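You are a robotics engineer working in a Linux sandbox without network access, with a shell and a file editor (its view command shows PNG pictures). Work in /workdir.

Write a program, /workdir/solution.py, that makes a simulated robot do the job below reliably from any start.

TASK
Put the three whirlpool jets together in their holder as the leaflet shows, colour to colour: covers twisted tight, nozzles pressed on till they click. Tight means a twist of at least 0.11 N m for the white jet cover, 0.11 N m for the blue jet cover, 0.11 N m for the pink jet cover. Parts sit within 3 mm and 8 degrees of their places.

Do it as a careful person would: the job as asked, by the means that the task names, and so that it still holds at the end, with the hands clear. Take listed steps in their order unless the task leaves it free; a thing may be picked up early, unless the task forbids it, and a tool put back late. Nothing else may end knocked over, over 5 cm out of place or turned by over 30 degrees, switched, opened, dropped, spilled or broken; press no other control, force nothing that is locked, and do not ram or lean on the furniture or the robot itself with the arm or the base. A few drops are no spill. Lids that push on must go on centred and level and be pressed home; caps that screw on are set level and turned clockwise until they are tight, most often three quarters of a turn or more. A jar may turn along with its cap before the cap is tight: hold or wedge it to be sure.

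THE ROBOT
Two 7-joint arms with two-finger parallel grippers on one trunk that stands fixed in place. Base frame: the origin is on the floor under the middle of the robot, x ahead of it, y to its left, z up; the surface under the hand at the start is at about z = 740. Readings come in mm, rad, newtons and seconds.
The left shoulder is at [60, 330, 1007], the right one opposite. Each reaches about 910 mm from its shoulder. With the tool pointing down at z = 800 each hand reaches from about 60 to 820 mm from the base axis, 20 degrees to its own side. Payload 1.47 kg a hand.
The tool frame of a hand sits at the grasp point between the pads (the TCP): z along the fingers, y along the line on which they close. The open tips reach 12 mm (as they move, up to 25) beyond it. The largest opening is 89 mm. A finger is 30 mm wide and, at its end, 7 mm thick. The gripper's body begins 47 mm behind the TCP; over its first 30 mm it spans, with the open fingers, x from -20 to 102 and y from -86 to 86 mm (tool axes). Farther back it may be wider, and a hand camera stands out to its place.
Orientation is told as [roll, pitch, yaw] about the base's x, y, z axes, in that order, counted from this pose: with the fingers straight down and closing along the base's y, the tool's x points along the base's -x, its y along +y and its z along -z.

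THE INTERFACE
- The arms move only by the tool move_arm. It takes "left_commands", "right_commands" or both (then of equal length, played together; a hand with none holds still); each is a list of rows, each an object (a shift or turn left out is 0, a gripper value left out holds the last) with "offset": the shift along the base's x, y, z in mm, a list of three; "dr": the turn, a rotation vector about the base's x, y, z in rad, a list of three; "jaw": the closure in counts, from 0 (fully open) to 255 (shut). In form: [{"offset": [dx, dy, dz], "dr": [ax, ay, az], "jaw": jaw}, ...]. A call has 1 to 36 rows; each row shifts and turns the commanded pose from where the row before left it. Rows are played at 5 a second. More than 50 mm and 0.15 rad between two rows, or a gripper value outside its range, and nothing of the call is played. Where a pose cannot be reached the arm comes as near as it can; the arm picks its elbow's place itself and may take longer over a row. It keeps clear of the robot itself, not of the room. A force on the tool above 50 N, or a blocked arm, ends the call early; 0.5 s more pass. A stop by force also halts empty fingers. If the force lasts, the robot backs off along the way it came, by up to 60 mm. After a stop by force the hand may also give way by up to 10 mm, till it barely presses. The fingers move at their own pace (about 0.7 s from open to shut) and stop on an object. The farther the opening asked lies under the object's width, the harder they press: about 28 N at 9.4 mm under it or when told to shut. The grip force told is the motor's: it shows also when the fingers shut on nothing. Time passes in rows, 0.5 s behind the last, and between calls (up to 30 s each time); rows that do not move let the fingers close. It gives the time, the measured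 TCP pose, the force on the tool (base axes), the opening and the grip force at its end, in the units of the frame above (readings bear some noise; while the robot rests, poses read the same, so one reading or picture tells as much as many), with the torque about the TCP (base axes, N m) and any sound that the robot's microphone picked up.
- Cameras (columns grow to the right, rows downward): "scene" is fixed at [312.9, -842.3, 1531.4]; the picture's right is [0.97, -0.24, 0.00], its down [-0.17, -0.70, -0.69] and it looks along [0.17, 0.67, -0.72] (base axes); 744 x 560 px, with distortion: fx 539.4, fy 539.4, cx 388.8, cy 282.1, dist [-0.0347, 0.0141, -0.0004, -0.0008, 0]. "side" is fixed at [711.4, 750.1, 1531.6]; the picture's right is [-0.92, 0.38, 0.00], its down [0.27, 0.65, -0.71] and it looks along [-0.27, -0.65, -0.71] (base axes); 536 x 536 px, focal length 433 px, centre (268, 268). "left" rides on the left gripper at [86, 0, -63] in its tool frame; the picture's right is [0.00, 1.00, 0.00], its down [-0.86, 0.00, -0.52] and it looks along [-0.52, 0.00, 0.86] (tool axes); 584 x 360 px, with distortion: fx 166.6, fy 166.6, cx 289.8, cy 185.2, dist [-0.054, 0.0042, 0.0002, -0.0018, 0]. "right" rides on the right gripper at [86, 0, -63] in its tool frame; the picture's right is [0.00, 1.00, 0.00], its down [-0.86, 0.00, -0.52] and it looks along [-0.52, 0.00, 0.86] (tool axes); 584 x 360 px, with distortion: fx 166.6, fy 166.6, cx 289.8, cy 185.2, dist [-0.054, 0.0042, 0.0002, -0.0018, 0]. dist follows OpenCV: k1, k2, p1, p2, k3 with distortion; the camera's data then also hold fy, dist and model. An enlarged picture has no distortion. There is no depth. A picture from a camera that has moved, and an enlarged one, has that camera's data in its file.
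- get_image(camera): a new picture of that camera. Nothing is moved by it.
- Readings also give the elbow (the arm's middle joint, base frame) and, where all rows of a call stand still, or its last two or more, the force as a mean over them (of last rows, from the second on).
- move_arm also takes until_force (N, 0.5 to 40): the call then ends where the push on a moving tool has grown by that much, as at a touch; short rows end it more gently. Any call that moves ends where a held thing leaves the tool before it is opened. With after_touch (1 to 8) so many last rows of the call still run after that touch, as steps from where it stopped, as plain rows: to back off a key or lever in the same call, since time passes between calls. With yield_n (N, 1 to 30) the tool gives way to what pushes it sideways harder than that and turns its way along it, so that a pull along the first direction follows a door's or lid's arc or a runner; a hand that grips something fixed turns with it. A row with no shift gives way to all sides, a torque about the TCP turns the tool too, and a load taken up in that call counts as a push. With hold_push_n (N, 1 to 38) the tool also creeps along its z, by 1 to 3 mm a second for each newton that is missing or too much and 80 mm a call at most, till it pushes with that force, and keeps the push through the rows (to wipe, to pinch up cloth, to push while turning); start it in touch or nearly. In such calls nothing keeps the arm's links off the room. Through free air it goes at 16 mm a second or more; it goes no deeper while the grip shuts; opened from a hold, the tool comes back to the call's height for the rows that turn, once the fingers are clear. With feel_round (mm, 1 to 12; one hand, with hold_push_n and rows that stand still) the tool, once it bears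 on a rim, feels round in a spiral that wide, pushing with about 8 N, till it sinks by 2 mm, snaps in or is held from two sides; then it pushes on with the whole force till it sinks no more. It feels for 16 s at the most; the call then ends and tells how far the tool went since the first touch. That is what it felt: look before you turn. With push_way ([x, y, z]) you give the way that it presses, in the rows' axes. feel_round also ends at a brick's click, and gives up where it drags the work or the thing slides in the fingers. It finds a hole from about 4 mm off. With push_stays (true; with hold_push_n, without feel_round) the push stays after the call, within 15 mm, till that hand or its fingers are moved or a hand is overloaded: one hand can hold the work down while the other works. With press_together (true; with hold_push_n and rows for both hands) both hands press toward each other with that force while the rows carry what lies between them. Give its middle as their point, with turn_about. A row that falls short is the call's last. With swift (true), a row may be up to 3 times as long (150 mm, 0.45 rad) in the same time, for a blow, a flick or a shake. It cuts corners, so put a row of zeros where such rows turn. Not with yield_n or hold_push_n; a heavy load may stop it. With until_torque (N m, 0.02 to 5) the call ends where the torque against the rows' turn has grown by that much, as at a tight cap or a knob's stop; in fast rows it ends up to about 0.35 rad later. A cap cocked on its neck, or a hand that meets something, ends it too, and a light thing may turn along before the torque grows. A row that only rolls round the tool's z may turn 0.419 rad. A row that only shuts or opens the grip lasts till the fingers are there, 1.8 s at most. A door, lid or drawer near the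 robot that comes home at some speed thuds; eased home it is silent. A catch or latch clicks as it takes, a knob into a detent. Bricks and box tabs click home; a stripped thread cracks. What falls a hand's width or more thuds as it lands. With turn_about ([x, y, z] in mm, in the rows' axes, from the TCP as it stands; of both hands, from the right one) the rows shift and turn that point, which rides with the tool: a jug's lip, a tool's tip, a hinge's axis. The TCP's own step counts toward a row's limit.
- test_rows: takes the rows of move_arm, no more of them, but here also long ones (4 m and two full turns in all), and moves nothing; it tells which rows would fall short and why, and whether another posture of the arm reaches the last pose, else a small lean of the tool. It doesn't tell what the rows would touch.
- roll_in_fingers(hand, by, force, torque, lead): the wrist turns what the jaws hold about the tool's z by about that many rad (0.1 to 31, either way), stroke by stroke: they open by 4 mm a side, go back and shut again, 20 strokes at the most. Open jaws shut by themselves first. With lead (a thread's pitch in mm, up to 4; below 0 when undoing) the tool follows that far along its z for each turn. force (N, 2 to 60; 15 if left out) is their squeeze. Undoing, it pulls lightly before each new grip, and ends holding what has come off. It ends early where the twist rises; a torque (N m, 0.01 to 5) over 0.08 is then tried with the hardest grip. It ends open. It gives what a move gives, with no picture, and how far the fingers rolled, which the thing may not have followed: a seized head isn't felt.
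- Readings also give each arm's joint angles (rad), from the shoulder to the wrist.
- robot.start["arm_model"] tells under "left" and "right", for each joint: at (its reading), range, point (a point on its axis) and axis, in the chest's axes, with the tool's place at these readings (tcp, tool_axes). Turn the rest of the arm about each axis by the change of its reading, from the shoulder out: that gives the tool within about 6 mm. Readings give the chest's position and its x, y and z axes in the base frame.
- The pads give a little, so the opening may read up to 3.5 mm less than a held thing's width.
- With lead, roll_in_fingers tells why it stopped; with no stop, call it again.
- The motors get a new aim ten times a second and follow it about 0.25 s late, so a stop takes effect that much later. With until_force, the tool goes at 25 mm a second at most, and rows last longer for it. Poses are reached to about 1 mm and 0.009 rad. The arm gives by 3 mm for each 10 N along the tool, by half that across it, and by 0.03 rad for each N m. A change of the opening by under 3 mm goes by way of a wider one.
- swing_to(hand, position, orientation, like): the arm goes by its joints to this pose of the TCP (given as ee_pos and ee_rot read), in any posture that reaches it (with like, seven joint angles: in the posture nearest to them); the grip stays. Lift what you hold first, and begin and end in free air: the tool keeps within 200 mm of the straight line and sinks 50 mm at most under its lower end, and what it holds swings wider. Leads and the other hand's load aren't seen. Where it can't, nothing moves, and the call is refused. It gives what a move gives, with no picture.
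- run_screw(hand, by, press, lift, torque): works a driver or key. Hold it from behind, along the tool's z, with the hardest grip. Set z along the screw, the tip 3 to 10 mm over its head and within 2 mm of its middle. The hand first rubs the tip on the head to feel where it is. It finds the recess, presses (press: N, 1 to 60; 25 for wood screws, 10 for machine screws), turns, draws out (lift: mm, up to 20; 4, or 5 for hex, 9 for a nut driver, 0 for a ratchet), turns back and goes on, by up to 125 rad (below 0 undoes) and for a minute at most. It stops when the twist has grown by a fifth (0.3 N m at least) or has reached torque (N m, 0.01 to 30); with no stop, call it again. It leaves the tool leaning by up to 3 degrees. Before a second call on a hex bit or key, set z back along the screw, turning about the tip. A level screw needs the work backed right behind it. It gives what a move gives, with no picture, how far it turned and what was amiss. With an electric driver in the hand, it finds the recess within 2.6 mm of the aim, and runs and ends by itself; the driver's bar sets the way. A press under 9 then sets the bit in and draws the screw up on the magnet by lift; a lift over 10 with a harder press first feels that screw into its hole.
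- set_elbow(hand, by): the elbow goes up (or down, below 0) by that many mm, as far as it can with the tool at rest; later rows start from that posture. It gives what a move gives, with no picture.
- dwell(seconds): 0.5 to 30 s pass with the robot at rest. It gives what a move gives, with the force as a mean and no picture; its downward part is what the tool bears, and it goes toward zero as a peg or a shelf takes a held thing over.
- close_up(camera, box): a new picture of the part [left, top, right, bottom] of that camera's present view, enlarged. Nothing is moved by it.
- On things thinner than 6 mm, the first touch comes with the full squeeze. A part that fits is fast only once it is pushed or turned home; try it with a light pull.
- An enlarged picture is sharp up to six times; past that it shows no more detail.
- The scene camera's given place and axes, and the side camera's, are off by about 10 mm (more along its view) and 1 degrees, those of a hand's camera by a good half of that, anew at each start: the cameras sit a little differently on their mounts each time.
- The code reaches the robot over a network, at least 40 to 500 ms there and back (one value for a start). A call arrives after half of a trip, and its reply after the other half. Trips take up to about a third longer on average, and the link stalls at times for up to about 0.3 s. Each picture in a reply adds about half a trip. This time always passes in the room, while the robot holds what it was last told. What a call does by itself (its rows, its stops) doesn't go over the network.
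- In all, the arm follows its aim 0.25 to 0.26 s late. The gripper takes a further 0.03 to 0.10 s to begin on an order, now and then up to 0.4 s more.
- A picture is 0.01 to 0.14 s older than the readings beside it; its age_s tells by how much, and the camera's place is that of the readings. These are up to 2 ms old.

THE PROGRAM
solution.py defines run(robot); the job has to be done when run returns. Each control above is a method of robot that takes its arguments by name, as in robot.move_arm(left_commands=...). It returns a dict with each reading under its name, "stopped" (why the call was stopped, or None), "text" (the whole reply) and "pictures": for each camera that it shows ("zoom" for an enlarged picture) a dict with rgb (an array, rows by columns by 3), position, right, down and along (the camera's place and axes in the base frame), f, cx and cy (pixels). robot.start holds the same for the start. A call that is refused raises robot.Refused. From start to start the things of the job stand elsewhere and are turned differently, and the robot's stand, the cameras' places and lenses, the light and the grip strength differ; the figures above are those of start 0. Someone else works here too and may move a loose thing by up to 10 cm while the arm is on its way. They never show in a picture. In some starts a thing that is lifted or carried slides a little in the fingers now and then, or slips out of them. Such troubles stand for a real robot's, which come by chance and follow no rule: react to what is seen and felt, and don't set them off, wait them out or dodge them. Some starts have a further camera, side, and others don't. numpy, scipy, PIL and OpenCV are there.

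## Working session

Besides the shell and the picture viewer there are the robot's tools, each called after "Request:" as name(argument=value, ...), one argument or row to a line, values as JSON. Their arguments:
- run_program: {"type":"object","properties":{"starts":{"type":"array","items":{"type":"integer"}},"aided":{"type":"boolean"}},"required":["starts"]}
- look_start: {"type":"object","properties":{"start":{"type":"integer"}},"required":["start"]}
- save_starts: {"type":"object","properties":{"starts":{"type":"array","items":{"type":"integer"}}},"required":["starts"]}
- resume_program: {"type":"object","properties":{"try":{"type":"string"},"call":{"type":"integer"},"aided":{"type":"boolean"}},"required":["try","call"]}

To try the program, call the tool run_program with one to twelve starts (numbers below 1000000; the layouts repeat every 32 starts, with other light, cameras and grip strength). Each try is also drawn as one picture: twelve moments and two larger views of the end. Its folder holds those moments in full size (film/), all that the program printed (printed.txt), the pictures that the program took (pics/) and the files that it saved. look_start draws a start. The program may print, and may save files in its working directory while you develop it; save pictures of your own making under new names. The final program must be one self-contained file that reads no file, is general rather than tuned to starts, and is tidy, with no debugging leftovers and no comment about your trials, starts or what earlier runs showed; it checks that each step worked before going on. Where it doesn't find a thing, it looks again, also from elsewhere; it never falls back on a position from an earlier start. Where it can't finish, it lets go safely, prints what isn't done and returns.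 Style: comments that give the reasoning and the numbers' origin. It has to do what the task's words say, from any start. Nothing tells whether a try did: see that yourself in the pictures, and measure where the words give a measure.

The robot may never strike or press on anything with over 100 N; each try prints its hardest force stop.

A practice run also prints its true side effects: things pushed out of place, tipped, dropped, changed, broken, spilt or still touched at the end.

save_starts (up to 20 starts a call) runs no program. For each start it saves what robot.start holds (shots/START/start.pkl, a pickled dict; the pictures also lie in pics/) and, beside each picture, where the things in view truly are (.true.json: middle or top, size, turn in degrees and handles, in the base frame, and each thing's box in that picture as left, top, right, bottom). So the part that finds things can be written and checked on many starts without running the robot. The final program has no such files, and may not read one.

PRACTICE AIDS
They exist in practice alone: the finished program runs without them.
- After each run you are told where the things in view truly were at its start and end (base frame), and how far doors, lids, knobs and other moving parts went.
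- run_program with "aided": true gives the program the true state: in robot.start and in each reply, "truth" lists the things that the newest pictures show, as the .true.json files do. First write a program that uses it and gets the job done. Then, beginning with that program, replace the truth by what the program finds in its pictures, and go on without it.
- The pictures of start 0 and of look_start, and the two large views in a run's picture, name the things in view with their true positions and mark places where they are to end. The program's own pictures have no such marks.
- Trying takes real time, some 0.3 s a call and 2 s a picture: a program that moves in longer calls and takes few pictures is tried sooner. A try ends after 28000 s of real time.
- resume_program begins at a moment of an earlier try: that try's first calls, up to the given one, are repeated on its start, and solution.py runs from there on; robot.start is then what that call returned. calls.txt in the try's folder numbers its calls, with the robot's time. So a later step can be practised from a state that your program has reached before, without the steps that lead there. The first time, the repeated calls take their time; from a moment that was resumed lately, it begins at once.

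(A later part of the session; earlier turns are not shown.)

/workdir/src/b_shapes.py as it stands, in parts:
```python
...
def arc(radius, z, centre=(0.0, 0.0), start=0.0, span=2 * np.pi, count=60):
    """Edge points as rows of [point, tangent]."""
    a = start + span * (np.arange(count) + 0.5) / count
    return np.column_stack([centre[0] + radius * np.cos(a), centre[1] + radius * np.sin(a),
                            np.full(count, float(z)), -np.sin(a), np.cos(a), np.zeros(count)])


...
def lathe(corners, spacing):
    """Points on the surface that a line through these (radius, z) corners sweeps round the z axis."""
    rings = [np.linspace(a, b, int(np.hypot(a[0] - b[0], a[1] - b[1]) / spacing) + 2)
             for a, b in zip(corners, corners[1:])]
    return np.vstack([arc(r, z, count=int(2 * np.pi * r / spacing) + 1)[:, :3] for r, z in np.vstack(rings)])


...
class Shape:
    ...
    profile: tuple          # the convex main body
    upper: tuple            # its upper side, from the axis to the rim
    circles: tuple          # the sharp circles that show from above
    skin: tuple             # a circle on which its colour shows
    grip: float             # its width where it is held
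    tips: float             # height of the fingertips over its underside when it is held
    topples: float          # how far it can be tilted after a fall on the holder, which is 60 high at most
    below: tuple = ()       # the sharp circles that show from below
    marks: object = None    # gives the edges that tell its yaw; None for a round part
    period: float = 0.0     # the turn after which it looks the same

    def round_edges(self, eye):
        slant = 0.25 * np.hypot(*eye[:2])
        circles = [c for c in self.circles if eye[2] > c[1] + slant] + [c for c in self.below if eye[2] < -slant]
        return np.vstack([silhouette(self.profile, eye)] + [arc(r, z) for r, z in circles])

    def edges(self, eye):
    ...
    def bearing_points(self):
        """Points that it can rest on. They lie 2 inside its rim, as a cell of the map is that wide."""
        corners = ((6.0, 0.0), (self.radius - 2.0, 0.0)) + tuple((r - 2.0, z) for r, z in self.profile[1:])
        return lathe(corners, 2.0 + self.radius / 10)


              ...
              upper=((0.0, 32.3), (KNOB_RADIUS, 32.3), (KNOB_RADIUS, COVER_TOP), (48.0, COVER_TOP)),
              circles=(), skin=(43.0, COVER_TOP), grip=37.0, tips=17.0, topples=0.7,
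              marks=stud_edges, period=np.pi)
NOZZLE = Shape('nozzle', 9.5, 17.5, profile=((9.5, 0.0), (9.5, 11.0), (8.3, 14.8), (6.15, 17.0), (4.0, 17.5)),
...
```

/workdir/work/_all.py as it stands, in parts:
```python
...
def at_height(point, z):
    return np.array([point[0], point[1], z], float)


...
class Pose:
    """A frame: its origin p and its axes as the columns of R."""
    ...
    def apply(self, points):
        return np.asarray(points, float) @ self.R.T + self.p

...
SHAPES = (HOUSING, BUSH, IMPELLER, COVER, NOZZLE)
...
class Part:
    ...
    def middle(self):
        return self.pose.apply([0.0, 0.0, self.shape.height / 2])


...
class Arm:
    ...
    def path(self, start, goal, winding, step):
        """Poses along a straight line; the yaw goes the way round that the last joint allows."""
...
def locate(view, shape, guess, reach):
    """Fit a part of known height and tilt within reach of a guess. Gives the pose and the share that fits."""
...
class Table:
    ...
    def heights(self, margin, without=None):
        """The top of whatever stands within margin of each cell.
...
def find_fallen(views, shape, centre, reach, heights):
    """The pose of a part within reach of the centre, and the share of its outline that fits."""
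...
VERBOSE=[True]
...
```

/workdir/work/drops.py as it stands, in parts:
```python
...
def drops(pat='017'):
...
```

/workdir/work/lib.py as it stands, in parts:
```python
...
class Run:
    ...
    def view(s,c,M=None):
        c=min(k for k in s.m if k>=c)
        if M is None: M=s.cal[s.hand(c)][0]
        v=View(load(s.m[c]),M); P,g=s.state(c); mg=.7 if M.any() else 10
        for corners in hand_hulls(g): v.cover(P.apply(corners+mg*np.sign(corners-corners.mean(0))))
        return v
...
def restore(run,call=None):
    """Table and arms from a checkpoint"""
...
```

```bash
cd /workdir; cat work/dbg.py work/m5.py work/m7.py work/lib.py work/t18.py work/drops.py work/mkres.py work/lg.sh; ls; ls runs 2>/dev/null | head -30
```

```text
# ---- development only
import pickle as _pk, traceback as _tb, time as _tm
_LOG=[]; _DBG=open('debug.txt','w')
def dbg(*a):
    print(*[np.round(x,2).tolist() if isinstance(x,np.ndarray) else round(x,3) if isinstance(x,float) else x for x in a],file=_DBG,flush=True)
_call0=Link.call
def _call(self,name,**a):
    r=_call0(self,name,**a)
    _LOG.append((name,a,{k:v for k,v in r.items() if k!='pictures'},list(r.get('pictures',{}))))
    if r.get('pictures'): dbg('  #%d pic %s'%(len(_LOG),name))
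    elif 'left_ee_pos' in r:
        h=a.get('hand') or ('left' if 'left_commands' in a else 'right')
        extra=[l for l in r['text'].split('\n') if not l.startswith(('clock','left_','right_','chest')) and 'joints allow' not in l]
        o={k:v for k,v in a.items() if 'commands' not in k}
        dbg('  #%d t%.0f %s n%d %s p%s r%s F%s M%s gap %.1f/%.0f j7 %.2f %s'%(len(_LOG),r['clock'],h[0],len(a.get(h+'_commands',[])),o or '',r[h+'_ee_pos'],r[h+'_ee_rot'],r.get(h+'_mean force',r[h+'_contact_force']),r[h+'_moment'][2],r[h+'_finger_gap'],r[h+'_grasp_force'],r[h+'_joint angles'][6],' | '.join(extra)[:400]))
    return r
Link.call=_call
def _save(robot):
    _pk.dump(({k:v for k,v in robot.start.items() if k!='pictures'},_LOG),open('log.pkl','wb'))
def _checkpoint(job):
    T=job.table; P=lambda p:(p.shape.name,p.pose.p,p.pose.R,p.ring)
    _pk.dump(dict(bare=np.packbits(T.bare),loose=[P(p) for p in T.loose],placed=[P(p) for p in T.placed],done=len(job.done),arm=job.arm.name,
        arms=[(a.mount,a.holder.p,a.holder.R,a.table_hue,a.label_hues,a.aim.p,a.aim.R) for a in job.arms]),open('cp_%d.pkl'%len(_LOG),'wb'))
_run=run
def run(robot):
    try: _run(robot)
    finally: _save(robot)
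# drops parts over the holder and photographs them (aided)
def hunt_views(job,centre,radius):
    arm=job.arm; b=arm.bearing(centre); out=[]
    for ahead,aside in ((-10,0),(55,55),(55,-55)):
        p=at_height(centre+about_z(b)@[ahead,aside,0],TABLE+115)
        pose=Pose(p,tool_axes(b+arm.side*.45))
        while not arm.reaches(pose): pose=pose.shifted(level(b,-5) if arm.stretch(pose)>400 else [0,5*arm.side,0])
        job.travel(pose,FULL_GAP); arm.zoom(centre,radius); out.append(len(_LOG))
    return out
def drop(job,seat,rng,recs):
    for _ in range(3):
        job.pick_up(seat)
        if seating(job.arm,job.arm.load.pose,seat,0.): break
        job.put_down(seat)
    arm=job.arm; shape=arm.load.shape
    for _ in range(200):
        spot=arm.holder.apply([rng.uniform(-85,70),rng.uniform(-200,200),0])
        if arm.side*spot[1]>-120 and all(apart(spot,r['spot'])>r['r']+shape.radius+12 for r in recs): break
    a=rng.uniform(0,7); R=tool_axes(arm.bearing(spot)+arm.side*np.clip(arm.winding,.8,5.4))
    A=Pose(at_height(spot-level(a,60),TABLE),R); B=Pose(at_height(spot+level(a,40),TABLE),R); z=job.safe_height(A,B)
    job.travel(Pose(at_height(A.p,z),R))
    rows=[{'offset':level(a,25).tolist()} for _ in range(4)]; rows[2]['jaw']=jaw_counts(arm.gap+14)
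    arm.play(rows); arm.aim=arm.pose; ring=arm.load.ring; arm.load=None
    arm.go(arm.aim.shifted(40*UP),gap=FULL_GAP)
    centre=at_height(spot+np.append(rng.uniform(-35,35,2),0),TABLE+15)
    calls=hunt_views(job,centre,80+shape.radius)
    T=job.table; P=lambda p:(p.shape.name,p.pose.p,p.pose.R,p.ring)
    recs.append(dict(shape=shape.name,ring=ring,spot=spot,r=shape.radius,centre=centre,calls=calls,loose=[P(p) for p in T.loose],placed=[P(p) for p in T.placed if p.pose.p[2]>TABLE+3],arm=arm.name))
    _pk.dump(recs,open('drops.pkl','wb'))
def run(robot):
    job=Job(robot); job.set_up(); recs=[]
    k=int(abs(robot.start['left_ee_pos'][0]*10)+abs(robot.start['right_ee_pos'][1]*10)); rng=np.random.default_rng(k)
    first=_FIRST[round(job.arms[0].holder.p[1]/50)]
    try:
        for seat in job.seats[:first]: job.fill(seat); job.done.append(seat)
        rest=job.seats[first:]
        todo={1:rest[:2]+rest[2:5],4:rest[:5]+rest[8:11],9:rest[3:6]+rest[:3],12:rest}[first]
        for seat in todo:
            try: drop(job,seat,rng,recs)
            except (Trouble,GiveUp) as e:
                print(e); job.arm.load=None; job.arm.set_gap(60); job.arm.move(job.arm.aim.shifted(60*UP))
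    finally: _save(robot)
_FIRST={0:4,1:12,-1:9,2:1,-2:12}
import glob, json, pickle, sys, time
from PIL import Image
import os
if os.path.exists("/workdir/work/a.png"): os.remove("/workdir/work/a.png")
_src=''.join(open(f).read() for f in sorted(glob.glob('/workdir/src/[a-y]_*.py')))
open('/workdir/work/_all.py','w').write(_src+'''
VERBOSE=[True]
def dbg(*a):
    if VERBOSE[0]: print(*[np.round(x,2).tolist() if isinstance(x,np.ndarray) else round(x,3) if isinstance(x,float) else x for x in a])
''')
from _all import *
def load(path):
    d=json.load(open(path+'.json')); d['rgb']=np.array(Image.open(path+'.png').convert('RGB')); return d
def over(view,items,sc=2,gam=.7):
    im=cv2.resize((255*(view.rgb/255.)**gam).astype(np.uint8),None,fx=sc,fy=sc,interpolation=cv2.INTER_CUBIC)
    for pose,e,col in items:
        for u in (view.outline(pose,e)[1]+.5)*sc-.5: cv2.circle(im,(int(round(u[0])),int(round(u[1]))),1 if sc>1 else 0,col,-1)
    return im
def tile(ims,cols,out='/workdir/work/a.png'):
    h=max(i.shape[0] for i in ims); w=max(i.shape[1] for i in ims)
    W=np.zeros((h*((len(ims)+cols-1)//cols),w*cols,3),np.uint8)
    for k,i in enumerate(ims): W[h*(k//cols):h*(k//cols)+i.shape[0],w*(k%cols):w*(k%cols)+i.shape[1]]=i
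    Image.fromarray(W).save(out)
def picmap(run):
    s,log=pickle.load(open(run+'/log.pkl','rb'))
    files=[f[:-4] for f in sorted(glob.glob(run+'/pics/*.png'),key=lambda f:int(os.path.basename(f).split('_')[0])) if not os.path.basename(f).startswith('000')]
    calls=[i+1 for i,l in enumerate(log) if l[3]]
    return dict(zip(calls[::-1],files[::-1])),log
class Run:
    """offline access to a run's pictures with calibration"""
    def __init__(s,run):
        s.dir='/workdir/runs/'+run; s.m,s.log=picmap(s.dir); s.cal={}
        f=s.dir+'/cal.pkl'
        if os.path.exists(f): s.cal=pickle.load(open(f,'rb')); return
        h0=max((find_holder(View(load(s.dir+'/pics/000_'+h))) for h in('left','right')),key=lambda x:x[1])[0]
        for h in('left','right'):
            try: s.cal[h]=calibrate(h0,[s.view(c,np.zeros(6)) for c in s.zooms(h)[:5]])
            except Trouble as t: print(h,t)
        pickle.dump(s.cal,open(f,'wb'))
    def zooms(s,h): return [c for c in sorted(s.m) if s.log[c-1][1]['camera']==h and s.log[c-1][0]=='close_up']
    def hand(s,c): return s.log[c-1][1]['camera']
    def state(s,c):
        r=[l[2] for l in s.log[:c] if 'left_ee_pos' in l[2]][-1]; h=s.hand(c)
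        return Pose(np.array(r[h+'_ee_pos']),Rotation.from_euler('xyz',r[h+'_ee_rot']).as_matrix()@tool_axes(0)),r[h+'_finger_gap']
    def view(s,c,M=None):
        c=min(k for k in s.m if k>=c)
        if M is None: M=s.cal[s.hand(c)][0]
        v=View(load(s.m[c]),M); P,g=s.state(c); mg=.7 if M.any() else 10
        for corners in hand_hulls(g): v.cover(P.apply(corners+mg*np.sign(corners-corners.mean(0))))
        return v
    def wides(s): return [c for c in sorted(s.m) if s.log[c-1][0]=='get_image' and s.hand(c) in('left','right')]
def truth(st): return json.load(open('/workdir/shots/%d/pics/000_scene.true.json'%st))['things']
def logpics(run,pat):
    """call numbers of the pictures just before debug lines that start with pat"""
    out=[];last=None
    for l in open('/workdir/runs/'+run+'/debug.txt'):
        if ' pic ' in l: last=int(l.split()[0][1:])
        if l.startswith(pat) and last not in out: out.append(last)
    return out
class JRun(Run):
    def __init__(s,run):
        s.dir='/workdir/runs/'+run; s.m,s.log=picmap(s.dir)
        cp=pickle.load(open(sorted(glob.glob(s.dir+'/cp_*.pkl'))[0],'rb'))
        s.cal={h:(a[0],Pose(a[1],a[2])) for h,a in zip(('left','right'),cp['arms'])}
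def restore(run,call=None):
    """Table and arms from a checkpoint"""
    d='/workdir/runs/'+run+'/'; cps=sorted(int(f.split('cp_')[1][:-4]) for f in glob.glob(d+'cp_*.pkl'))
    call=call or cps[-1]; cp=pickle.load(open(d+'cp_%d.pkl'%call,'rb')); cp0=pickle.load(open(d+'cp_%d.pkl'%cps[0],'rb'))
    s,log=pickle.load(open(d+'log.pkl','rb')); s['pictures']={h:load(d+'pics/000_'+h) for h in('left','right')}
    class Rb: start=s
    link=Link(Rb); link.reply=[l[2] for l in log[:call] if 'left_ee_pos' in l[2]][-1]
    for a,c in zip(link.arms,cp['arms']): a.mount,a.holder,a.table_hue,a.label_hues,a.aim=c[0],Pose(c[1],c[2]),c[3],c[4],Pose(c[5],c[6])
    T=Table(); un=lambda b:np.unpackbits(b)[:T.bare.size].reshape(T.bare.shape).astype(bool)
    T.bare=un(cp0['bare']); T.map_ground(link.arms[1].holder); T.bare=un(cp['bare'])
    mk=lambda n,p,R,ring:Part([s for s in SHAPES if s.name==n][0],Pose(p,R),ring)
    T.loose=[mk(*x) for x in cp['loose']]; T.placed=[mk(*x) for x in cp['placed']]
    return T,link
def mapim(T,sc=.6):
    im=cv2.applyColorMap(np.clip((T.heights(3)-738)*1.5,0,255).astype(np.uint8),cv2.COLORMAP_JET)[...,::-1].copy(); im[~T.bare&(T.heights(3)<740)]=60
    return cv2.resize(im[::-1,::-1].copy(),None,fx=sc,fy=sc,interpolation=cv2.INTER_AREA)
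import sys; sys.path.insert(0,'/workdir/work')
from drops import *
import _all
sel=[int(x) for x in sys.argv[1:]]; _all.VERBOSE[0]=bool(sel)
def one(k):
    r=D[k]; R=r['R']; shape=[s for s in SHAPES if s.name==r['shape']][0]
    T,link=restore(r['run']); mk=lambda n,p,Rm,ring:Part([s for s in SHAPES if s.name==n][0],Pose(p,Rm),ring)
    T.loose=[mk(*x) for x in r['loose']]; T.placed=[mk(*x) for x in r['placed']]
    V=[R.view(c) for c in r['calls']]; t0=time.time()
    pose,share=find_fallen(V,shape,r['centre'],75.,T.heights(0.))
    t=r['truth']; m=Part(shape,pose).middle if pose else None
    txt='%d %s %.2f %.0fs %s tilt %.0f truth %s %s'%(k,shape.name,share,time.time()-t0,m.round(1) if pose else None,np.degrees(pose.tilt) if pose else 0,t['centre'],t['tilt'])
    v=V[1]; pose=pose or Pose(r['centre']); u=v.project(Part(shape,pose).middle); w=int(3.2*shape.radius/v.pixel_size(pose.p))
    im=cv2.resize(cv2.getRectSubPix(over(v,[(pose,shape.round_edges(pose.inverse().apply(v.camera.p))[::2],(255,0,0))],3),(3*w,3*w),tuple(map(float,3*u))),(200,200),interpolation=cv2.INTER_AREA)
    cv2.putText(im,'%d %.2f'%(k,share),(3,14),0,.5,(255,255,0),1)
    return txt,im
D=drops()
from multiprocessing import Pool
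with Pool(4) as p: out=p.map(one,sel or range(len(D)))
print('\n'.join(o[0] for o in out)); tile([o[1] for o in out],8)
import sys; sys.path.insert(0,'/workdir/work')
from lib import *
def drops(pat='017'):
    out=[]
    for f in sorted(glob.glob('/workdir/runs/%s_start*/drops.pkl'%pat)):
        run=f.split('/')[-2]; R=JRun(run)
        for r in pickle.load(open(f,'rb')):
            r['run']=run; r['R']=R
            T=[t for c in r['calls'] for t in R.log[c-1][2].get('truth',[]) if r['shape'] in t['name']] if isinstance(R.log[r['calls'][0]-1][2].get('truth',[]),list) else []
            r['truth']=min(T,key=lambda t:apart(t['centre'],r['spot']),default=None); out.append(r)
    return out
if __name__=='__main__':
    ims=[]
    for k,r in enumerate(drops()):
        t=r['truth']; print(k,r['run'][4:],r['shape'],r['spot'][:2].round(),t and (t['centre'],t['tilt']))
        im=load(r['R'].m[r['calls'][1]])['rgb']; im=(255*(im/255.)**.75).astype(np.uint8)[::-1,::-1]
        im=cv2.resize(np.ascontiguousarray(im),None,fx=.62,fy=.62,interpolation=cv2.INTER_AREA); cv2.putText(im,'%d %s'%(k,r['shape']),(3,14),0,.5,(255,255,0),1); ims.append(im)
    tile(ims,5)
# mkres.py run call main.py : dev build that resumes from a checkpoint
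import sys,pickle,base64,zlib,glob,subprocess
run,call,main=sys.argv[1:4]; d='/workdir/runs/'+run+'/'
cps=sorted(int(f.split('cp_')[1][:-4]) for f in glob.glob(d+'cp_*.pkl'))
cp=pickle.load(open(d+'cp_%s.pkl'%call,'rb')); s,log=pickle.load(open(d+'log.pkl','rb'))
cp['model']=s['arm_model']; cp['start']={k:v for k,v in s.items() if k!='truth'}
import json,numpy as np
cp['pics']={h:json.load(open(d+'pics/000_%s.json'%h)) for h in('left','right')}
cp['last']={k:v for k,v in [l[2] for l in log[:int(call)] if 'left_ee_pos' in l[2]][-1].items() if k!='truth'}
open('/workdir/work/_res.py','w').write('''
import base64,zlib
_CP=_pk.loads(zlib.decompress(base64.b64decode(%r)))
def _restore(robot):
    cp=_CP; st=dict(cp['start']); st['pictures']={h:dict(p,rgb=np.zeros((360,584,3),np.uint8)) for h,p in cp['pics'].items()}
    class Rb:
        start=st
        def __getattr__(s,k): return getattr(robot,k)
    job=Job(Rb()); job.link.reply=cp['last']
    for a,c in zip(job.arms,cp['arms']): a.mount,a.holder,a.table_hue,a.label_hues,a.aim=c[0],Pose(c[1],c[2]),c[3],c[4],Pose(c[5],c[6])
    T=job.table; T.bare=np.unpackbits(cp['bare'])[:T.bare.size].reshape(T.bare.shape).astype(bool); T.map_ground(job.arms[1].holder)
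    mk=lambda n,p,R,ring:Part([s for s in SHAPES if s.name==n][0],Pose(p,R),ring)
    T.loose=[mk(*x) for x in cp['loose']]; T.placed=[mk(*x) for x in cp['placed']]
    job.done=job.seats[:cp['done']]; job.arm=[a for a in job.arms if a.name==cp['arm']][0]
    return job,Rb()
'''%base64.b64encode(zlib.compress(pickle.dumps(cp)))+open('/workdir/work/'+main).read())
subprocess.run(['bash','/workdir/work/build.sh','_res.py'])
#!/bin/bash
# lg.sh run from to : compact log between call numbers
awk -v a=$2 -v b=$3 '/^  #/{c=substr($1,2)+0} c>=a && c<=b' /workdir/runs/$1/debug.txt | grep -vE "^  +(yaw|ident)" | sed -E "s/, /,/g; s/ r\[[^]]*\]//; s/ j7 [-0-9.]+//; s/; the commanded pose is now the measured one//; s/'turn_about':[^]]*\]//" | cut -c1-${4:-170}
pics
runs
shots
solution.py
src
start0
work
002_start0
003_start3
004_start0
005_start0
006_start0
006_start10
006_start13
006_start15
006_start4
006_start6
007_start13
007_start4
008_start0
009_start0
010_start0
011_start1
011_start12
011_start2
011_start3
011_start5
011_start9
012_start0
012_start1
012_start12
012_start9
013_start9
014_start1
014_start12
014_start13
014_start2
```

View /workdir/start0/pics/000_scene.png

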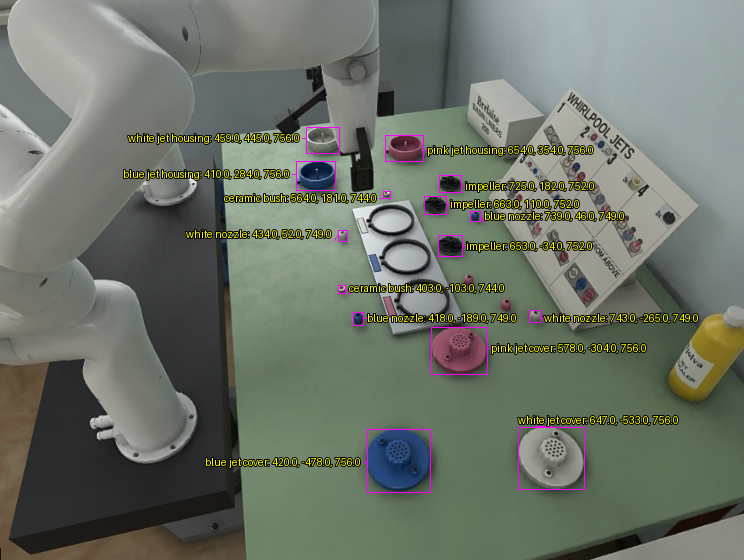

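```bash
cd /workdir; python3 work/drops.py 2>&1 | tail -30; ls runs | tail -22 | tr '\n' ' '
```

```text
0 start36 bush [504. -54.] ([507.0, -47.0, 752.0], 0)
1 start36 bush [592.  22.] ([590.0, 11.0, 780.0], 0)
2 start36 impeller [580. 172.] ([594.0, 177.0, 773.0], 37)
3 start36 impeller [ 502. -116.] ([491.0, -112.0, 775.0], 45)
4 start36 impeller [471. 146.] ([444.0, 138.0, 752.0], 0)
5 start36 nozzle [572. -79.] ([592.0, -57.0, 757.0], 180)
6 start36 nozzle [499.  51.] ([513.0, 56.0, 757.0], 0)
7 start36 nozzle [560. -44.] ([593.0, -56.0, 757.0], 180)
8 start38 nozzle [571. -84.] ([576.0, -92.0, 789.0], 0)
9 start38 nozzle [480. 123.] ([477.0, 136.0, 757.0], 0)
10 start38 nozzle [ 568. -117.] ([575.0, -92.0, 789.0], 0)
11 start38 nozzle [490.  28.] ([430.0, -57.0, 749.0], 0)
12 start38 nozzle [554. -18.] ([555.0, -16.0, 757.0], 180)
13 start43 nozzle [ 571. -122.] ([624.0, -127.0, 750.0], 139)
14 start43 nozzle [ 617. -158.] ([624.0, -127.0, 750.0], 139)
15 start43 nozzle [ 492. -223.] ([414.0, -91.0, 749.0], 0)
16 start43 cover [480.  13.] ([444.0, 12.0, 761.0], 6)
17 start43 cover [580. -46.] ([608.0, -39.0, 776.0], 27)
18 start43 cover [565. 109.] ([558.0, 134.0, 776.0], 27)
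19 start47 housing [502. 296.] ([492.0, 305.0, 762.0], 9)
20 start47 housing [590. 136.] ([586.0, 138.0, 772.0], 11)
21 start47 bush [488. 223.] ([483.0, 211.0, 752.0], 180)
22 start47 bush [526. -30.] ([516.0, -23.0, 752.0], 0)
014_start13 014_start2 014_start3 014_start4 014_start5 014_start9 015_start4 016_start34 016_start35 016_start36 016_start38 016_start39 016_start40 016_start42 016_start43 016_start46 016_start47 017_start35 017_start36 017_start38 017_start43 017_start47 
```

View /workdir/work/a.png

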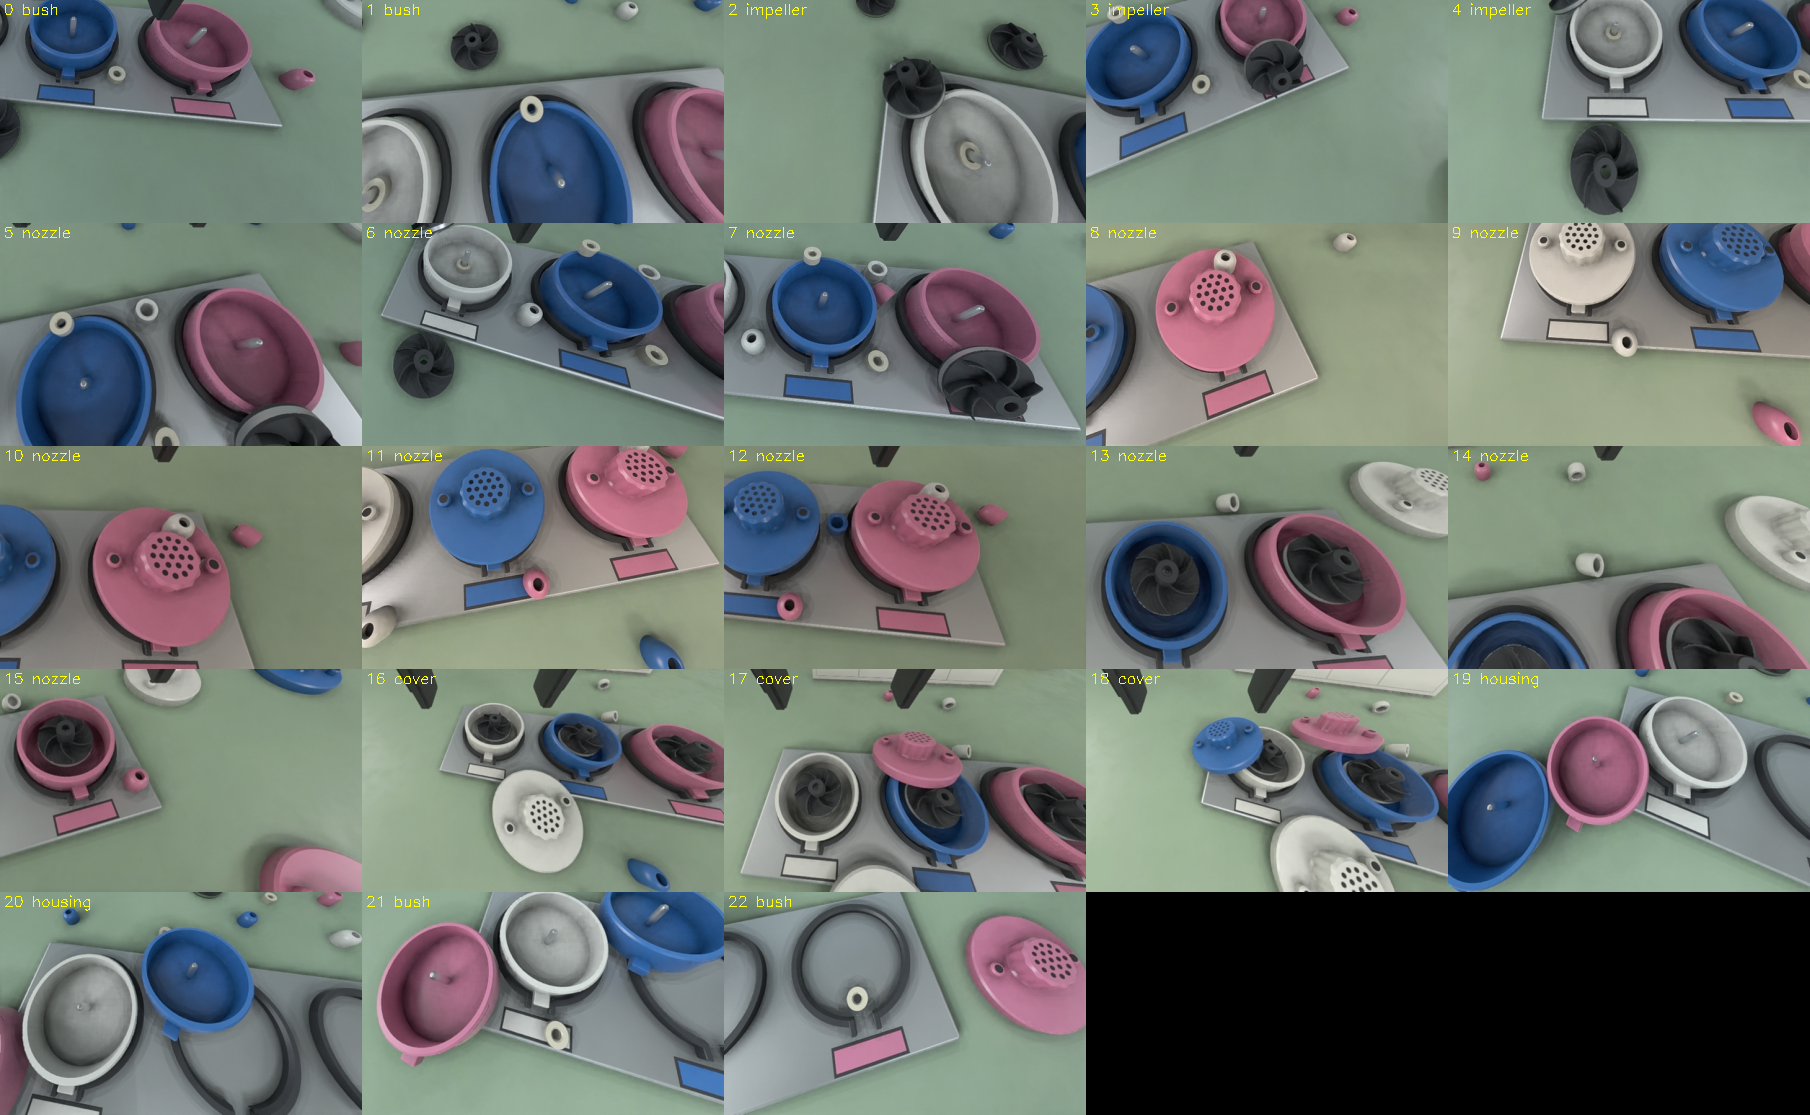

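```bash
cd /workdir; cat > work/t19.py <<'E'
import glob,re,collections,numpy as np,sys
S=collections.defaultdict(list)
pats=sys.argv[1:] or ['014','016','017']
for p in pats:
  for f in sorted(glob.glob('runs/%s_*/debug.txt'%p)):
    shape=None; prev=''; first=True; phase='hover'
    for l in open(f):
        if l.startswith('====='): shape=l.split()[1]
        if l.startswith('GRASP'): phase='hover'
        if l.startswith('HELD'): phase='seat'
        if l.startswith('LINED'): first=True; phase='after'
        if l.startswith(('SUNK','PRESS')) and first:
            S[shape,'sunk'].append(eval(l[l.index('['):l.index(']')+1])[2]); first=False
        if l.startswith('SEE'):
            w=l.split(); S[w[1],'see '+phase].append(float(w[2]))
            v=eval(l[l.index('['):l.index(']')+1])
            if phase!='hover': S[w[1],'off '+phase].append(float(np.hypot(v[0],v[1])))
        if l.startswith('LOAD'): S[shape,'load'].append(float(l.split()[2]))
for k in sorted(S):
    a=np.sort(S[k]); print(k,len(a),'low',a[:6].round(2),'q',np.percentile(a,[10,50,90]).round(2),'high',a[-5:].round(2))
E
python3 work/t19.py; grep -n "SUNK\|=====" runs/016_start40/debug.txt | head -8
```

```text
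('bush', 'load') 84 low [0.59 0.84 0.86 0.86 0.88 0.89] q [0.91 0.97 0.99] high [1. 1. 1. 1. 1.]
('bush', 'off after') 54 low [0.14 0.16 0.2  0.21 0.25 0.26] q [0.27 0.63 1.33] high [1.34 1.45 1.55 1.63 2.54]
('bush', 'see after') 54 low [0.73 0.77 0.78 0.78 0.79 0.79] q [0.79 0.85 0.88] high [0.88 0.89 0.9  0.9  0.91]
('bush', 'see hover') 100 low [0.15 0.17 0.17 0.17 0.18 0.41] q [0.88 0.95 0.97] high [0.98 0.98 0.98 0.99 0.99]
('bush', 'sunk') 54 low [-0.4   0.09  0.1   0.1   0.1   0.19] q [0.19 0.5  0.8 ] high [ 0.9  0.9  0.9  0.9 25.6]
('cover', 'load') 64 low [0.55 0.67 0.69 0.69 0.71 0.76] q [0.8  0.89 0.96] high [0.98 0.98 0.98 0.98 0.99]
('cover', 'off after') 41 low [0.51 0.64 0.66 0.76 0.8  0.8 ] q [0.8  1.23 1.99] high [1.99 2.   2.   2.15 2.28]
('cover', 'off seat') 72 low [0.14 0.16 0.18 0.19 0.24 0.25] q [0.28 0.64 1.12] high [1.22 1.36 1.37 1.39 1.48]
('cover', 'see after') 41 low [0.77 0.78 0.79 0.87 0.88 0.88] q [0.88 0.98 0.99] high [0.99 1.   1.   1.   1.  ]
('cover', 'see hover') 56 low [0.   0.16 0.74 0.84 0.87 0.88] q [0.88 0.93 1.  ] high [1. 1. 1. 1. 1.]
('cover', 'see seat') 72 low [0.84 0.84 0.86 0.89 0.89 0.9 ] q [0.91 0.96 1.  ] high [1. 1. 1. 1. 1.]
('cover', 'sunk') 41 low [1.63 2.3  2.3  2.3  2.31 2.32] q [2.31 2.5  2.8 ] high [2.8  2.81 2.84 2.9  2.9 ]
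('housing', 'load') 114 low [0.42 0.45 0.46 0.49 0.51 0.52] q [0.6  0.87 0.96] high [0.97 0.97 0.98 0.98 0.98]
('housing', 'off after') 62 low [0.08 0.11 0.12 0.17 0.19 0.21] q [0.22 0.63 1.03] high [1.08 1.11 1.12 1.13 1.27]
('housing', 'off seat') 154 low [0.13 0.18 0.22 0.22 0.24 0.25] q [0.38 0.76 1.25] high [1.72 1.76 1.82 1.83 1.88]
('housing', 'see after') 62 low [0.45 0.64 0.75 0.77 0.77 0.78] q [0.79 0.86 0.93] high [0.93 0.93 0.94 0.95 0.95]
('housing', 'see hover') 155 low [0.19 0.19 0.83 0.87 0.88 0.89] q [0.91 0.95 0.98] high [0.99 0.99 1.   1.   1.  ]
('housing', 'see seat') 154 low [0.45 0.46 0.47 0.47 0.48 0.49] q [0.83 0.96 0.99] high [1. 1. 1. 1. 1.]
('housing', 'sunk') 63 low [-0.2  -0.1  -0.09 -0.    0.09  0.09] q [0.1  0.39 4.2 ] high [4.4  4.4  4.53 4.6  4.6 ]
('impeller', 'load') 81 low [0.54 0.59 0.61 0.61 0.63 0.64] q [0.65 0.75 0.82] high [0.84 0.84 0.84 0.86 0.86]
('impeller', 'off after') 50 low [0.02 0.13 0.15 0.15 0.19 0.23] q [0.23 0.7  1.21] high [1.29 1.3  1.34 1.61 1.68]
('impeller', 'see after') 50 low [0.7  0.71 0.73 0.73 0.74 0.74] q [0.74 0.85 0.92] high [0.92 0.92 0.93 0.93 0.93]
('impeller', 'see hover') 84 low [0.   0.68 0.7  0.7  0.7  0.7 ] q [0.73 0.82 0.89] high [0.9  0.9  0.9  0.91 0.91]
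('impeller', 'sunk') 50 low [-0.07 -0.02  0.02  0.14  0.21  0.27] q [0.26 0.5  1.21] high [1.44 1.51 1.58 1.72 1.91]
('nozzle', 'load') 129 low [0.76 0.81 0.84 0.84 0.88 0.89] q [0.92 0.97 1.  ] high [1. 1. 1. 1. 1.]
('nozzle', 'off after') 72 low [0.02 0.05 0.08 0.09 0.1  0.19] q [0.2  0.54 1.11] high [1.18 1.24 1.3  1.36 1.48]
('nozzle', 'see after') 72 low [0.81 0.84 0.85 0.86 0.87 0.87] q [0.87 0.91 0.96] high [0.97 0.97 0.97 0.98 0.99]
('nozzle', 'see hover') 137 low [0.9  0.91 0.93 0.93 0.93 0.93] q [0.95 0.99 1.  ] high [1. 1. 1. 1. 1.]
('nozzle', 'sunk') 72 low [-1.37 -1.29 -1.19 -1.   -0.86 -0.76] q [-0.71 -0.3   0.01] high [0.09 0.1  0.12 0.2  0.61]
125:===== housing 2 0 69
152:SUNK [-0.41, -0.5, 0.7]
159:===== housing 0 0 92
183:SUNK [0.91, -0.41, 4.1]
205:===== housing 1 0 122
228:SUNK [-0.04, 0.77, 4.39]
237:===== bush 2 0 142
261:SUNK [-0.04, 0.2, 0.2]
```

```bash
cd /workdir; python3 work/t18.py 17 2>&1 | sort -k3,3 -r | head -30
```

```text
  fallen 0.27281466 [662.55, -46.64, 762.87] 0.231 0.195 -3.361
  fallen 0.3075263 [644.91, 46.04, 772.4] 0.065 0.166 9.354
  fallen 0.32878834 [639.37, -91.7, 776.6] 0.662 0.219 -4.417
  fallen 0.31211242 [636.17, 38.64, 789.3] 0.835 0.271 4.118
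  fallen 0.31273338 [636.04, 35.81, 791.76] 0.756 0.254 2.658
  fallen 0.31701538 [635.42, 38.71, 789.46] 0.856 0.254 3.645
  fallen 0.3435819 [634.87, -78.39, 801.15] 0.454 0.208 7.762
  fallen 0.33195 [621.69, -96.42, 773.97] 0.515 0.189 -2.733
  fallen 0.47880304 [619.23, -91.71, 780.5] 0.765 0.322 -3.012
  fallen 0.6515278 [611.63, -39.43, 781.0] 0.617 0.519 -2.085
  fallen 0.64347076 [611.59, -39.34, 781.04] 0.618 0.522 -2.036
  fallen 0.66886806 [610.26, -39.09, 782.06] 0.625 0.448 -1.419
  fallen 0.6199741 [601.33, -35.89, 786.82] 0.495 0.504 -2.878
  fallen 0.2763898 [596.48, 7.95, 812.04] 0.662 0.177 -1.871
  fallen 0.40179816 [586.02, 3.76, 804.44] 0.769 0.298 -0.635
  fallen 0.3898667 [568.99, -89.27, 799.42] 0.693 0.29 0.354
  fallen 0.5146229 [564.11, -27.74, 799.67] 0.316 0.376 0.581
  fallen 0.50907826 [557.04, -47.89, 805.62] 0.447 0.359 -2.402
  fallen 0.5095511 [555.86, -37.17, 800.24] 0.071 0.335 -0.399
  fallen 0.50118357 [552.22, -47.38, 803.55] 0.34 0.36 -0.322
  fallen 0.5356284 [551.52, 36.72, 799.69] 0.403 0.371 -4.357
  fallen 0.52545005 [550.13, 40.59, 795.63] 0.263 0.375 -3.197
  fallen 0.5193252 [549.48, 38.25, 802.26] 0.321 0.349 -1.273
  fallen 0.53926045 [547.13, 41.03, 796.93] 0.201 0.352 -1.214
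17 cover 0.52 14s [611.6 -39.3 781. ] tilt 35 truth [608.0, -39.0, 776.0] 27
```

```bash
cd /workdir; python3 - <<'E'
import re
p='src/b_shapes.py'; s=open(p).read()
s=s.replace("""    marks: object = None    # gives""","""    hollow: float = 0.0     # how deep its underside is hollowed out inside its rim
    marks: object = None    # gives""")
s=s.replace("""        corners = ((6.0, 0.0), (self.radius - 2.0, 0.0)) + tuple((r - 2.0, z) for r, z in self.profile[1:])
        return lathe(corners, 2.0 + self.radius / 10)
""","""        rim = self.radius - 2.0
        corners = ((6.0, self.hollow), (rim, self.hollow)) + tuple((r - 2.0, z) for r, z in self.profile[1:])
        return np.vstack([lathe(corners, 2.0 + self.radius / 10), arc(rim, 0.0, count=int(2.5 * rim))[:, :3]])
""")
s=s.replace("""grip=37.0, tips=17.0, topples=0.7,
""","""grip=37.0, tips=17.0, topples=0.7, hollow=8.5,
""")
open(p,'w').write(s)
E
python3 work/t18.py 2>&1 | tail -30
```

```text
0 bush 0.78 28s [505.6 -46.9 751.2] tilt 1 truth [507.0, -47.0, 752.0] 0
1 bush 0.73 32s [590.5  11.1 780.9] tilt 1 truth [590.0, 11.0, 780.0] 0
2 impeller 0.78 43s [594.5 176.8 773.6] tilt 37 truth [594.0, 177.0, 773.0] 37
3 impeller 0.77 48s [ 490.9 -111.6  774.8] tilt 45 truth [491.0, -112.0, 775.0] 45
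4 impeller 0.78 44s [444.5 137.9 752.9] tilt 1 truth [444.0, 138.0, 752.0] 0
5 nozzle 0.88 50s [593. -57. 757.] tilt 175 truth [592.0, -57.0, 757.0] 180
6 nozzle 0.87 42s [511.9  56.  756.1] tilt 0 truth [513.0, 56.0, 757.0] 0
7 nozzle 0.90 48s [592.9 -56.2 755.2] tilt 177 truth [593.0, -56.0, 757.0] 180
8 nozzle 0.85 48s [575.3 -91.5 789. ] tilt 2 truth [576.0, -92.0, 789.0] 0
9 nozzle 0.80 48s [476.8 136.9 757.2] tilt 1 truth [477.0, 136.0, 757.0] 0
10 nozzle 0.87 47s [574.2 -92.4 788.1] tilt 1 truth [575.0, -92.0, 789.0] 0
11 nozzle 0.87 48s [484.5  20.1 757.1] tilt 0 truth [430.0, -57.0, 749.0] 0
12 nozzle 0.83 46s [574.6 -92.5 787.8] tilt 1 truth [555.0, -16.0, 757.0] 180
13 nozzle 0.90 47s [ 624.  -127.5  749.1] tilt 142 truth [624.0, -127.0, 750.0] 139
14 nozzle 0.76 47s [ 624.2 -127.9  748.1] tilt 142 truth [624.0, -127.0, 750.0] 139
15 nozzle 0.79 49s [ 499.7 -227.   755.6] tilt 2 truth [414.0, -91.0, 749.0] 0
16 cover 0.86 49s [443.2  11.5 759.6] tilt 8 truth [444.0, 12.0, 761.0] 6
17 cover 0.94 42s [607.7 -39.9 775.5] tilt 27 truth [608.0, -39.0, 776.0] 27
18 cover 0.93 47s [557.4 132.6 774.9] tilt 26 truth [558.0, 134.0, 776.0] 27
19 housing 0.97 29s [496.5 303.7 762.5] tilt 9 truth [492.0, 305.0, 762.0] 9
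20 housing 0.86 41s [590.7 135.1 771.7] tilt 11 truth [586.0, 138.0, 772.0] 11
21 bush 0.71 24s [483.7 210.3 752.6] tilt 1 truth [483.0, 211.0, 752.0] 180
22 bush 0.84 29s [516.5 -23.8 752.8] tilt 1 truth [516.0, -23.0, 752.0] 0
```

```bash
cd /workdir; cat > work/t20.py <<'E'
import sys; sys.path.insert(0,'/workdir/work')
from drops import *
import _all
_all.VERBOSE[0]=False
D=drops()
def one(k):
    r=D[k]; R=r['R']; shape=[s for s in SHAPES if s.name==r['shape']][0]
    T,link=restore(r['run']); mk=lambda n,p,Rm,ring:Part([s for s in SHAPES if s.name==n][0],Pose(p,Rm),ring)
    T.loose=[mk(*x) for x in r['loose']]; T.placed=[mk(*x) for x in r['placed']]
    V=[R.view(c) for c in r['calls']]
    pose,share=find_fallen(V,shape,r['centre'],75.,T.heights(0.))
    part=Part(shape,pose); T.loose.append(part)
    p2,s2=find_fallen(V,shape,r['centre'],75.,T.heights(0.))
    low=pose.apply(shape.surface)[:,2].min()
    up=[round(locate(v,shape,Pose(at_height(part.middle,low)),12.)[1],2) for v in V]
    return '%d %s %.2f tilt %.0f | second %.2f %s | as upright %s'%(k,shape.name,share,np.degrees(pose.tilt),s2,Part(shape,p2).middle.round() if p2 else None,up)
from multiprocessing import Pool
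with Pool(2) as p: print('\n'.join(p.map(one,range(len(D)))))
E
python3 work/t20.py; grep -h -B1 TWIST runs/016_*/debug.txt | cut -c1-420 | head -8;  grep -h TWIST runs/01[467]_*/debug.txt | awk '{print $3,$4,$7}' | tr '\n' ';'
```

```text
0 bush 0.78 tilt 1 | second 0.53 [ 480. -103.  752.] | as upright [0.85, 0.77, 0.7]
1 bush 0.73 tilt 1 | second 0.47 [650.  55. 772.] | as upright [0.79, 0.7, 0.89]
2 impeller 0.78 tilt 37 | second 0.44 [538. 185. 776.] | as upright [0.45, 0.44, 0.39]
3 impeller 0.77 tilt 45 | second 0.56 [505. -22. 779.] | as upright [0.51, 0.47, 0.53]
4 impeller 0.78 tilt 1 | second 0.51 [543. 186. 773.] | as upright [0.9, 0.7, 0.9]
5 nozzle 0.88 tilt 175 | second 0.46 [589. -55. 774.] | as upright [0.49, 0.47, 0.41]
6 nozzle 0.87 tilt 0 | second 0.54 [462. 135. 752.] | as upright [0.99, 0.93, 0.82]
7 nozzle 0.90 tilt 177 | second 0.78 [568. -58. 756.] | as upright [0.48, 0.37, 0.65]
8 nozzle 0.85 tilt 2 | second 0.58 [482. -91. 755.] | as upright [0.83, 0.91, 0.93]
9 nozzle 0.80 tilt 1 | second 0.51 [482. 158. 755.] | as upright [0.99, 0.81, 0.93]
10 nozzle 0.87 tilt 1 | second 0.37 [ 565. -112.  790.] | as upright [0.87, 0.91, 0.95]
11 nozzle 0.87 tilt 0 | second 0.54 [483. -57. 755.] | as upright [0.99, 0.89, 0.98]
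12 nozzle 0.83 tilt 1 | second 0.82 [484.  19. 756.] | as upright [0.94, 0.86, 0.9]
13 nozzle 0.90 tilt 142 | second 0.43 [544. -71. 779.] | as upright [0.43, 0.35, 0.37]
14 nozzle 0.76 tilt 142 | second 0.46 [ 620. -136.  761.] | as upright [0.45, 0.34, 0.48]
15 nozzle 0.79 tilt 2 | second 0.52 [ 541. -190.  782.] | as upright [1.0, 0.97, 0.84]
16 cover 0.86 tilt 8 | second 0.43 [543. -52. 800.] | as upright [0.3, 0.49, 0.68]
17 cover 0.94 tilt 27 | second 0.36 [549.  50. 797.] | as upright [0.37, 0.37, 0.29]
18 cover 0.93 tilt 26 | second 0.40 [563.  30. 813.] | as upright [0.34, 0.38, 0.43]
19 housing 0.97 tilt 9 | second 0.36 [475. 284. 809.] | as upright [0.43, 0.56, 0.56]
20 housing 0.86 tilt 11 | second 0.32 [534. 201. 807.] | as upright [0.43, 0.49, 0.46]
21 bush 0.71 tilt 1 | second 0.45 [483. 210. 761.] | as upright [0.82, 0.64, 0.69]
22 bush 0.84 tilt 1 | second 0.64 [584. -56. 757.] | as upright [0.84, 0.8, 0.88]
  #376 t624 r n34 {'hold_push_n': 6.0, 'until_torque': 0.22, 'turn_about': [-0.5000629195603778, 0.2955675324980973, -0.0]} p[600.4, 74.5, 808.0] r[-0.007, 0.002, 1.811] F[-0.3, 0.6, -0.2] M0.02 gap 36.7/20 j7 1.72 stopped in row 25 (right hand): the torque grew by the amount asked; the commanded pose is now the measured one
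TWIST True 3.155 0.001 [-0.01, -0.01, 0.02]
--
  #398 t668 r n34 {'hold_push_n': 6.0, 'until_torque': 0.22, 'turn_about': [0.3638154380046217, -0.3266538569419595, -0.0]} p[600.4, -176.2, 808.2] r[0.003, 0.004, 1.306] F[-0.4, -0.6, -0.4] M-0.01 gap 36.7/20 j7 1.94 stopped in row 25 (right hand): the torque grew by the amount asked; the commanded pose is now the measured one
TWIST True 3.151 0.3 [0.01, -0.07, -0.01]
--
  #421 t715 r n34 {'hold_push_n': 6.0, 'until_torque': 0.22, 'turn_about': [-0.06002505701439986, 0.24653079330848016, -0.0]} p[600.5, -50.4, 807.3] r[0.004, 0.005, 1.292] F[0.6, 0.4, 0.1] M0.03 gap 36.6/20 j7 2.09 stopped in row 25 (right hand): the torque grew by the amount asked; the commanded pose is now the measured one
TWIST True 3.155 -0.002 [0.01, -0.07, 0.03]
3.142 0.105 -0.03];3.166 0.301 0.03];3.149 0.3 -0.03];3.164 -0.102 -0.01];3.175 -0.194 0.04];3.172 -0.109 0.03];3.171 0.104 0.01];3.16 -0.392 0.0];3.162 -0.198 0.02];3.156 0.501 0.0];3.167 0.001 -0.04];3.145 0.198 0.0];3.166 0.098 0.01];3.176 -0.092 0.01];3.157 -0.399 0.0];3.174 -0.201 -0.03];3.151 0.002 0.01];3.16 -0.297 0.02];3.168 -0.765 -0.01];3.155 0.001 0.02];3.151 0.3 -0.01];3.155 -0.002 0.03];3.152 0.209 0.03];3.168 0.234 -0.02];3.173 0.012 0.01];3.176 0.4 0.0];3.167 0.111 0.01];3.173 -0.403 0.03];3.166 0.198 0.02];3.189 0.401 0.03];3.156 -0.0 -0.01];3.15 -0.181 -0.01];3.161 0.204 0.0];3.167 0.104 -0.03];3.167 -0.098 -0.03];3.171 -0.1 -0.01];3.173 0.303 -0.01];3.16 -0.098 -0.01];3.169 0.023 0.02];3.181 -0.298 0.03];3.16 -0.097 -0.02];
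```

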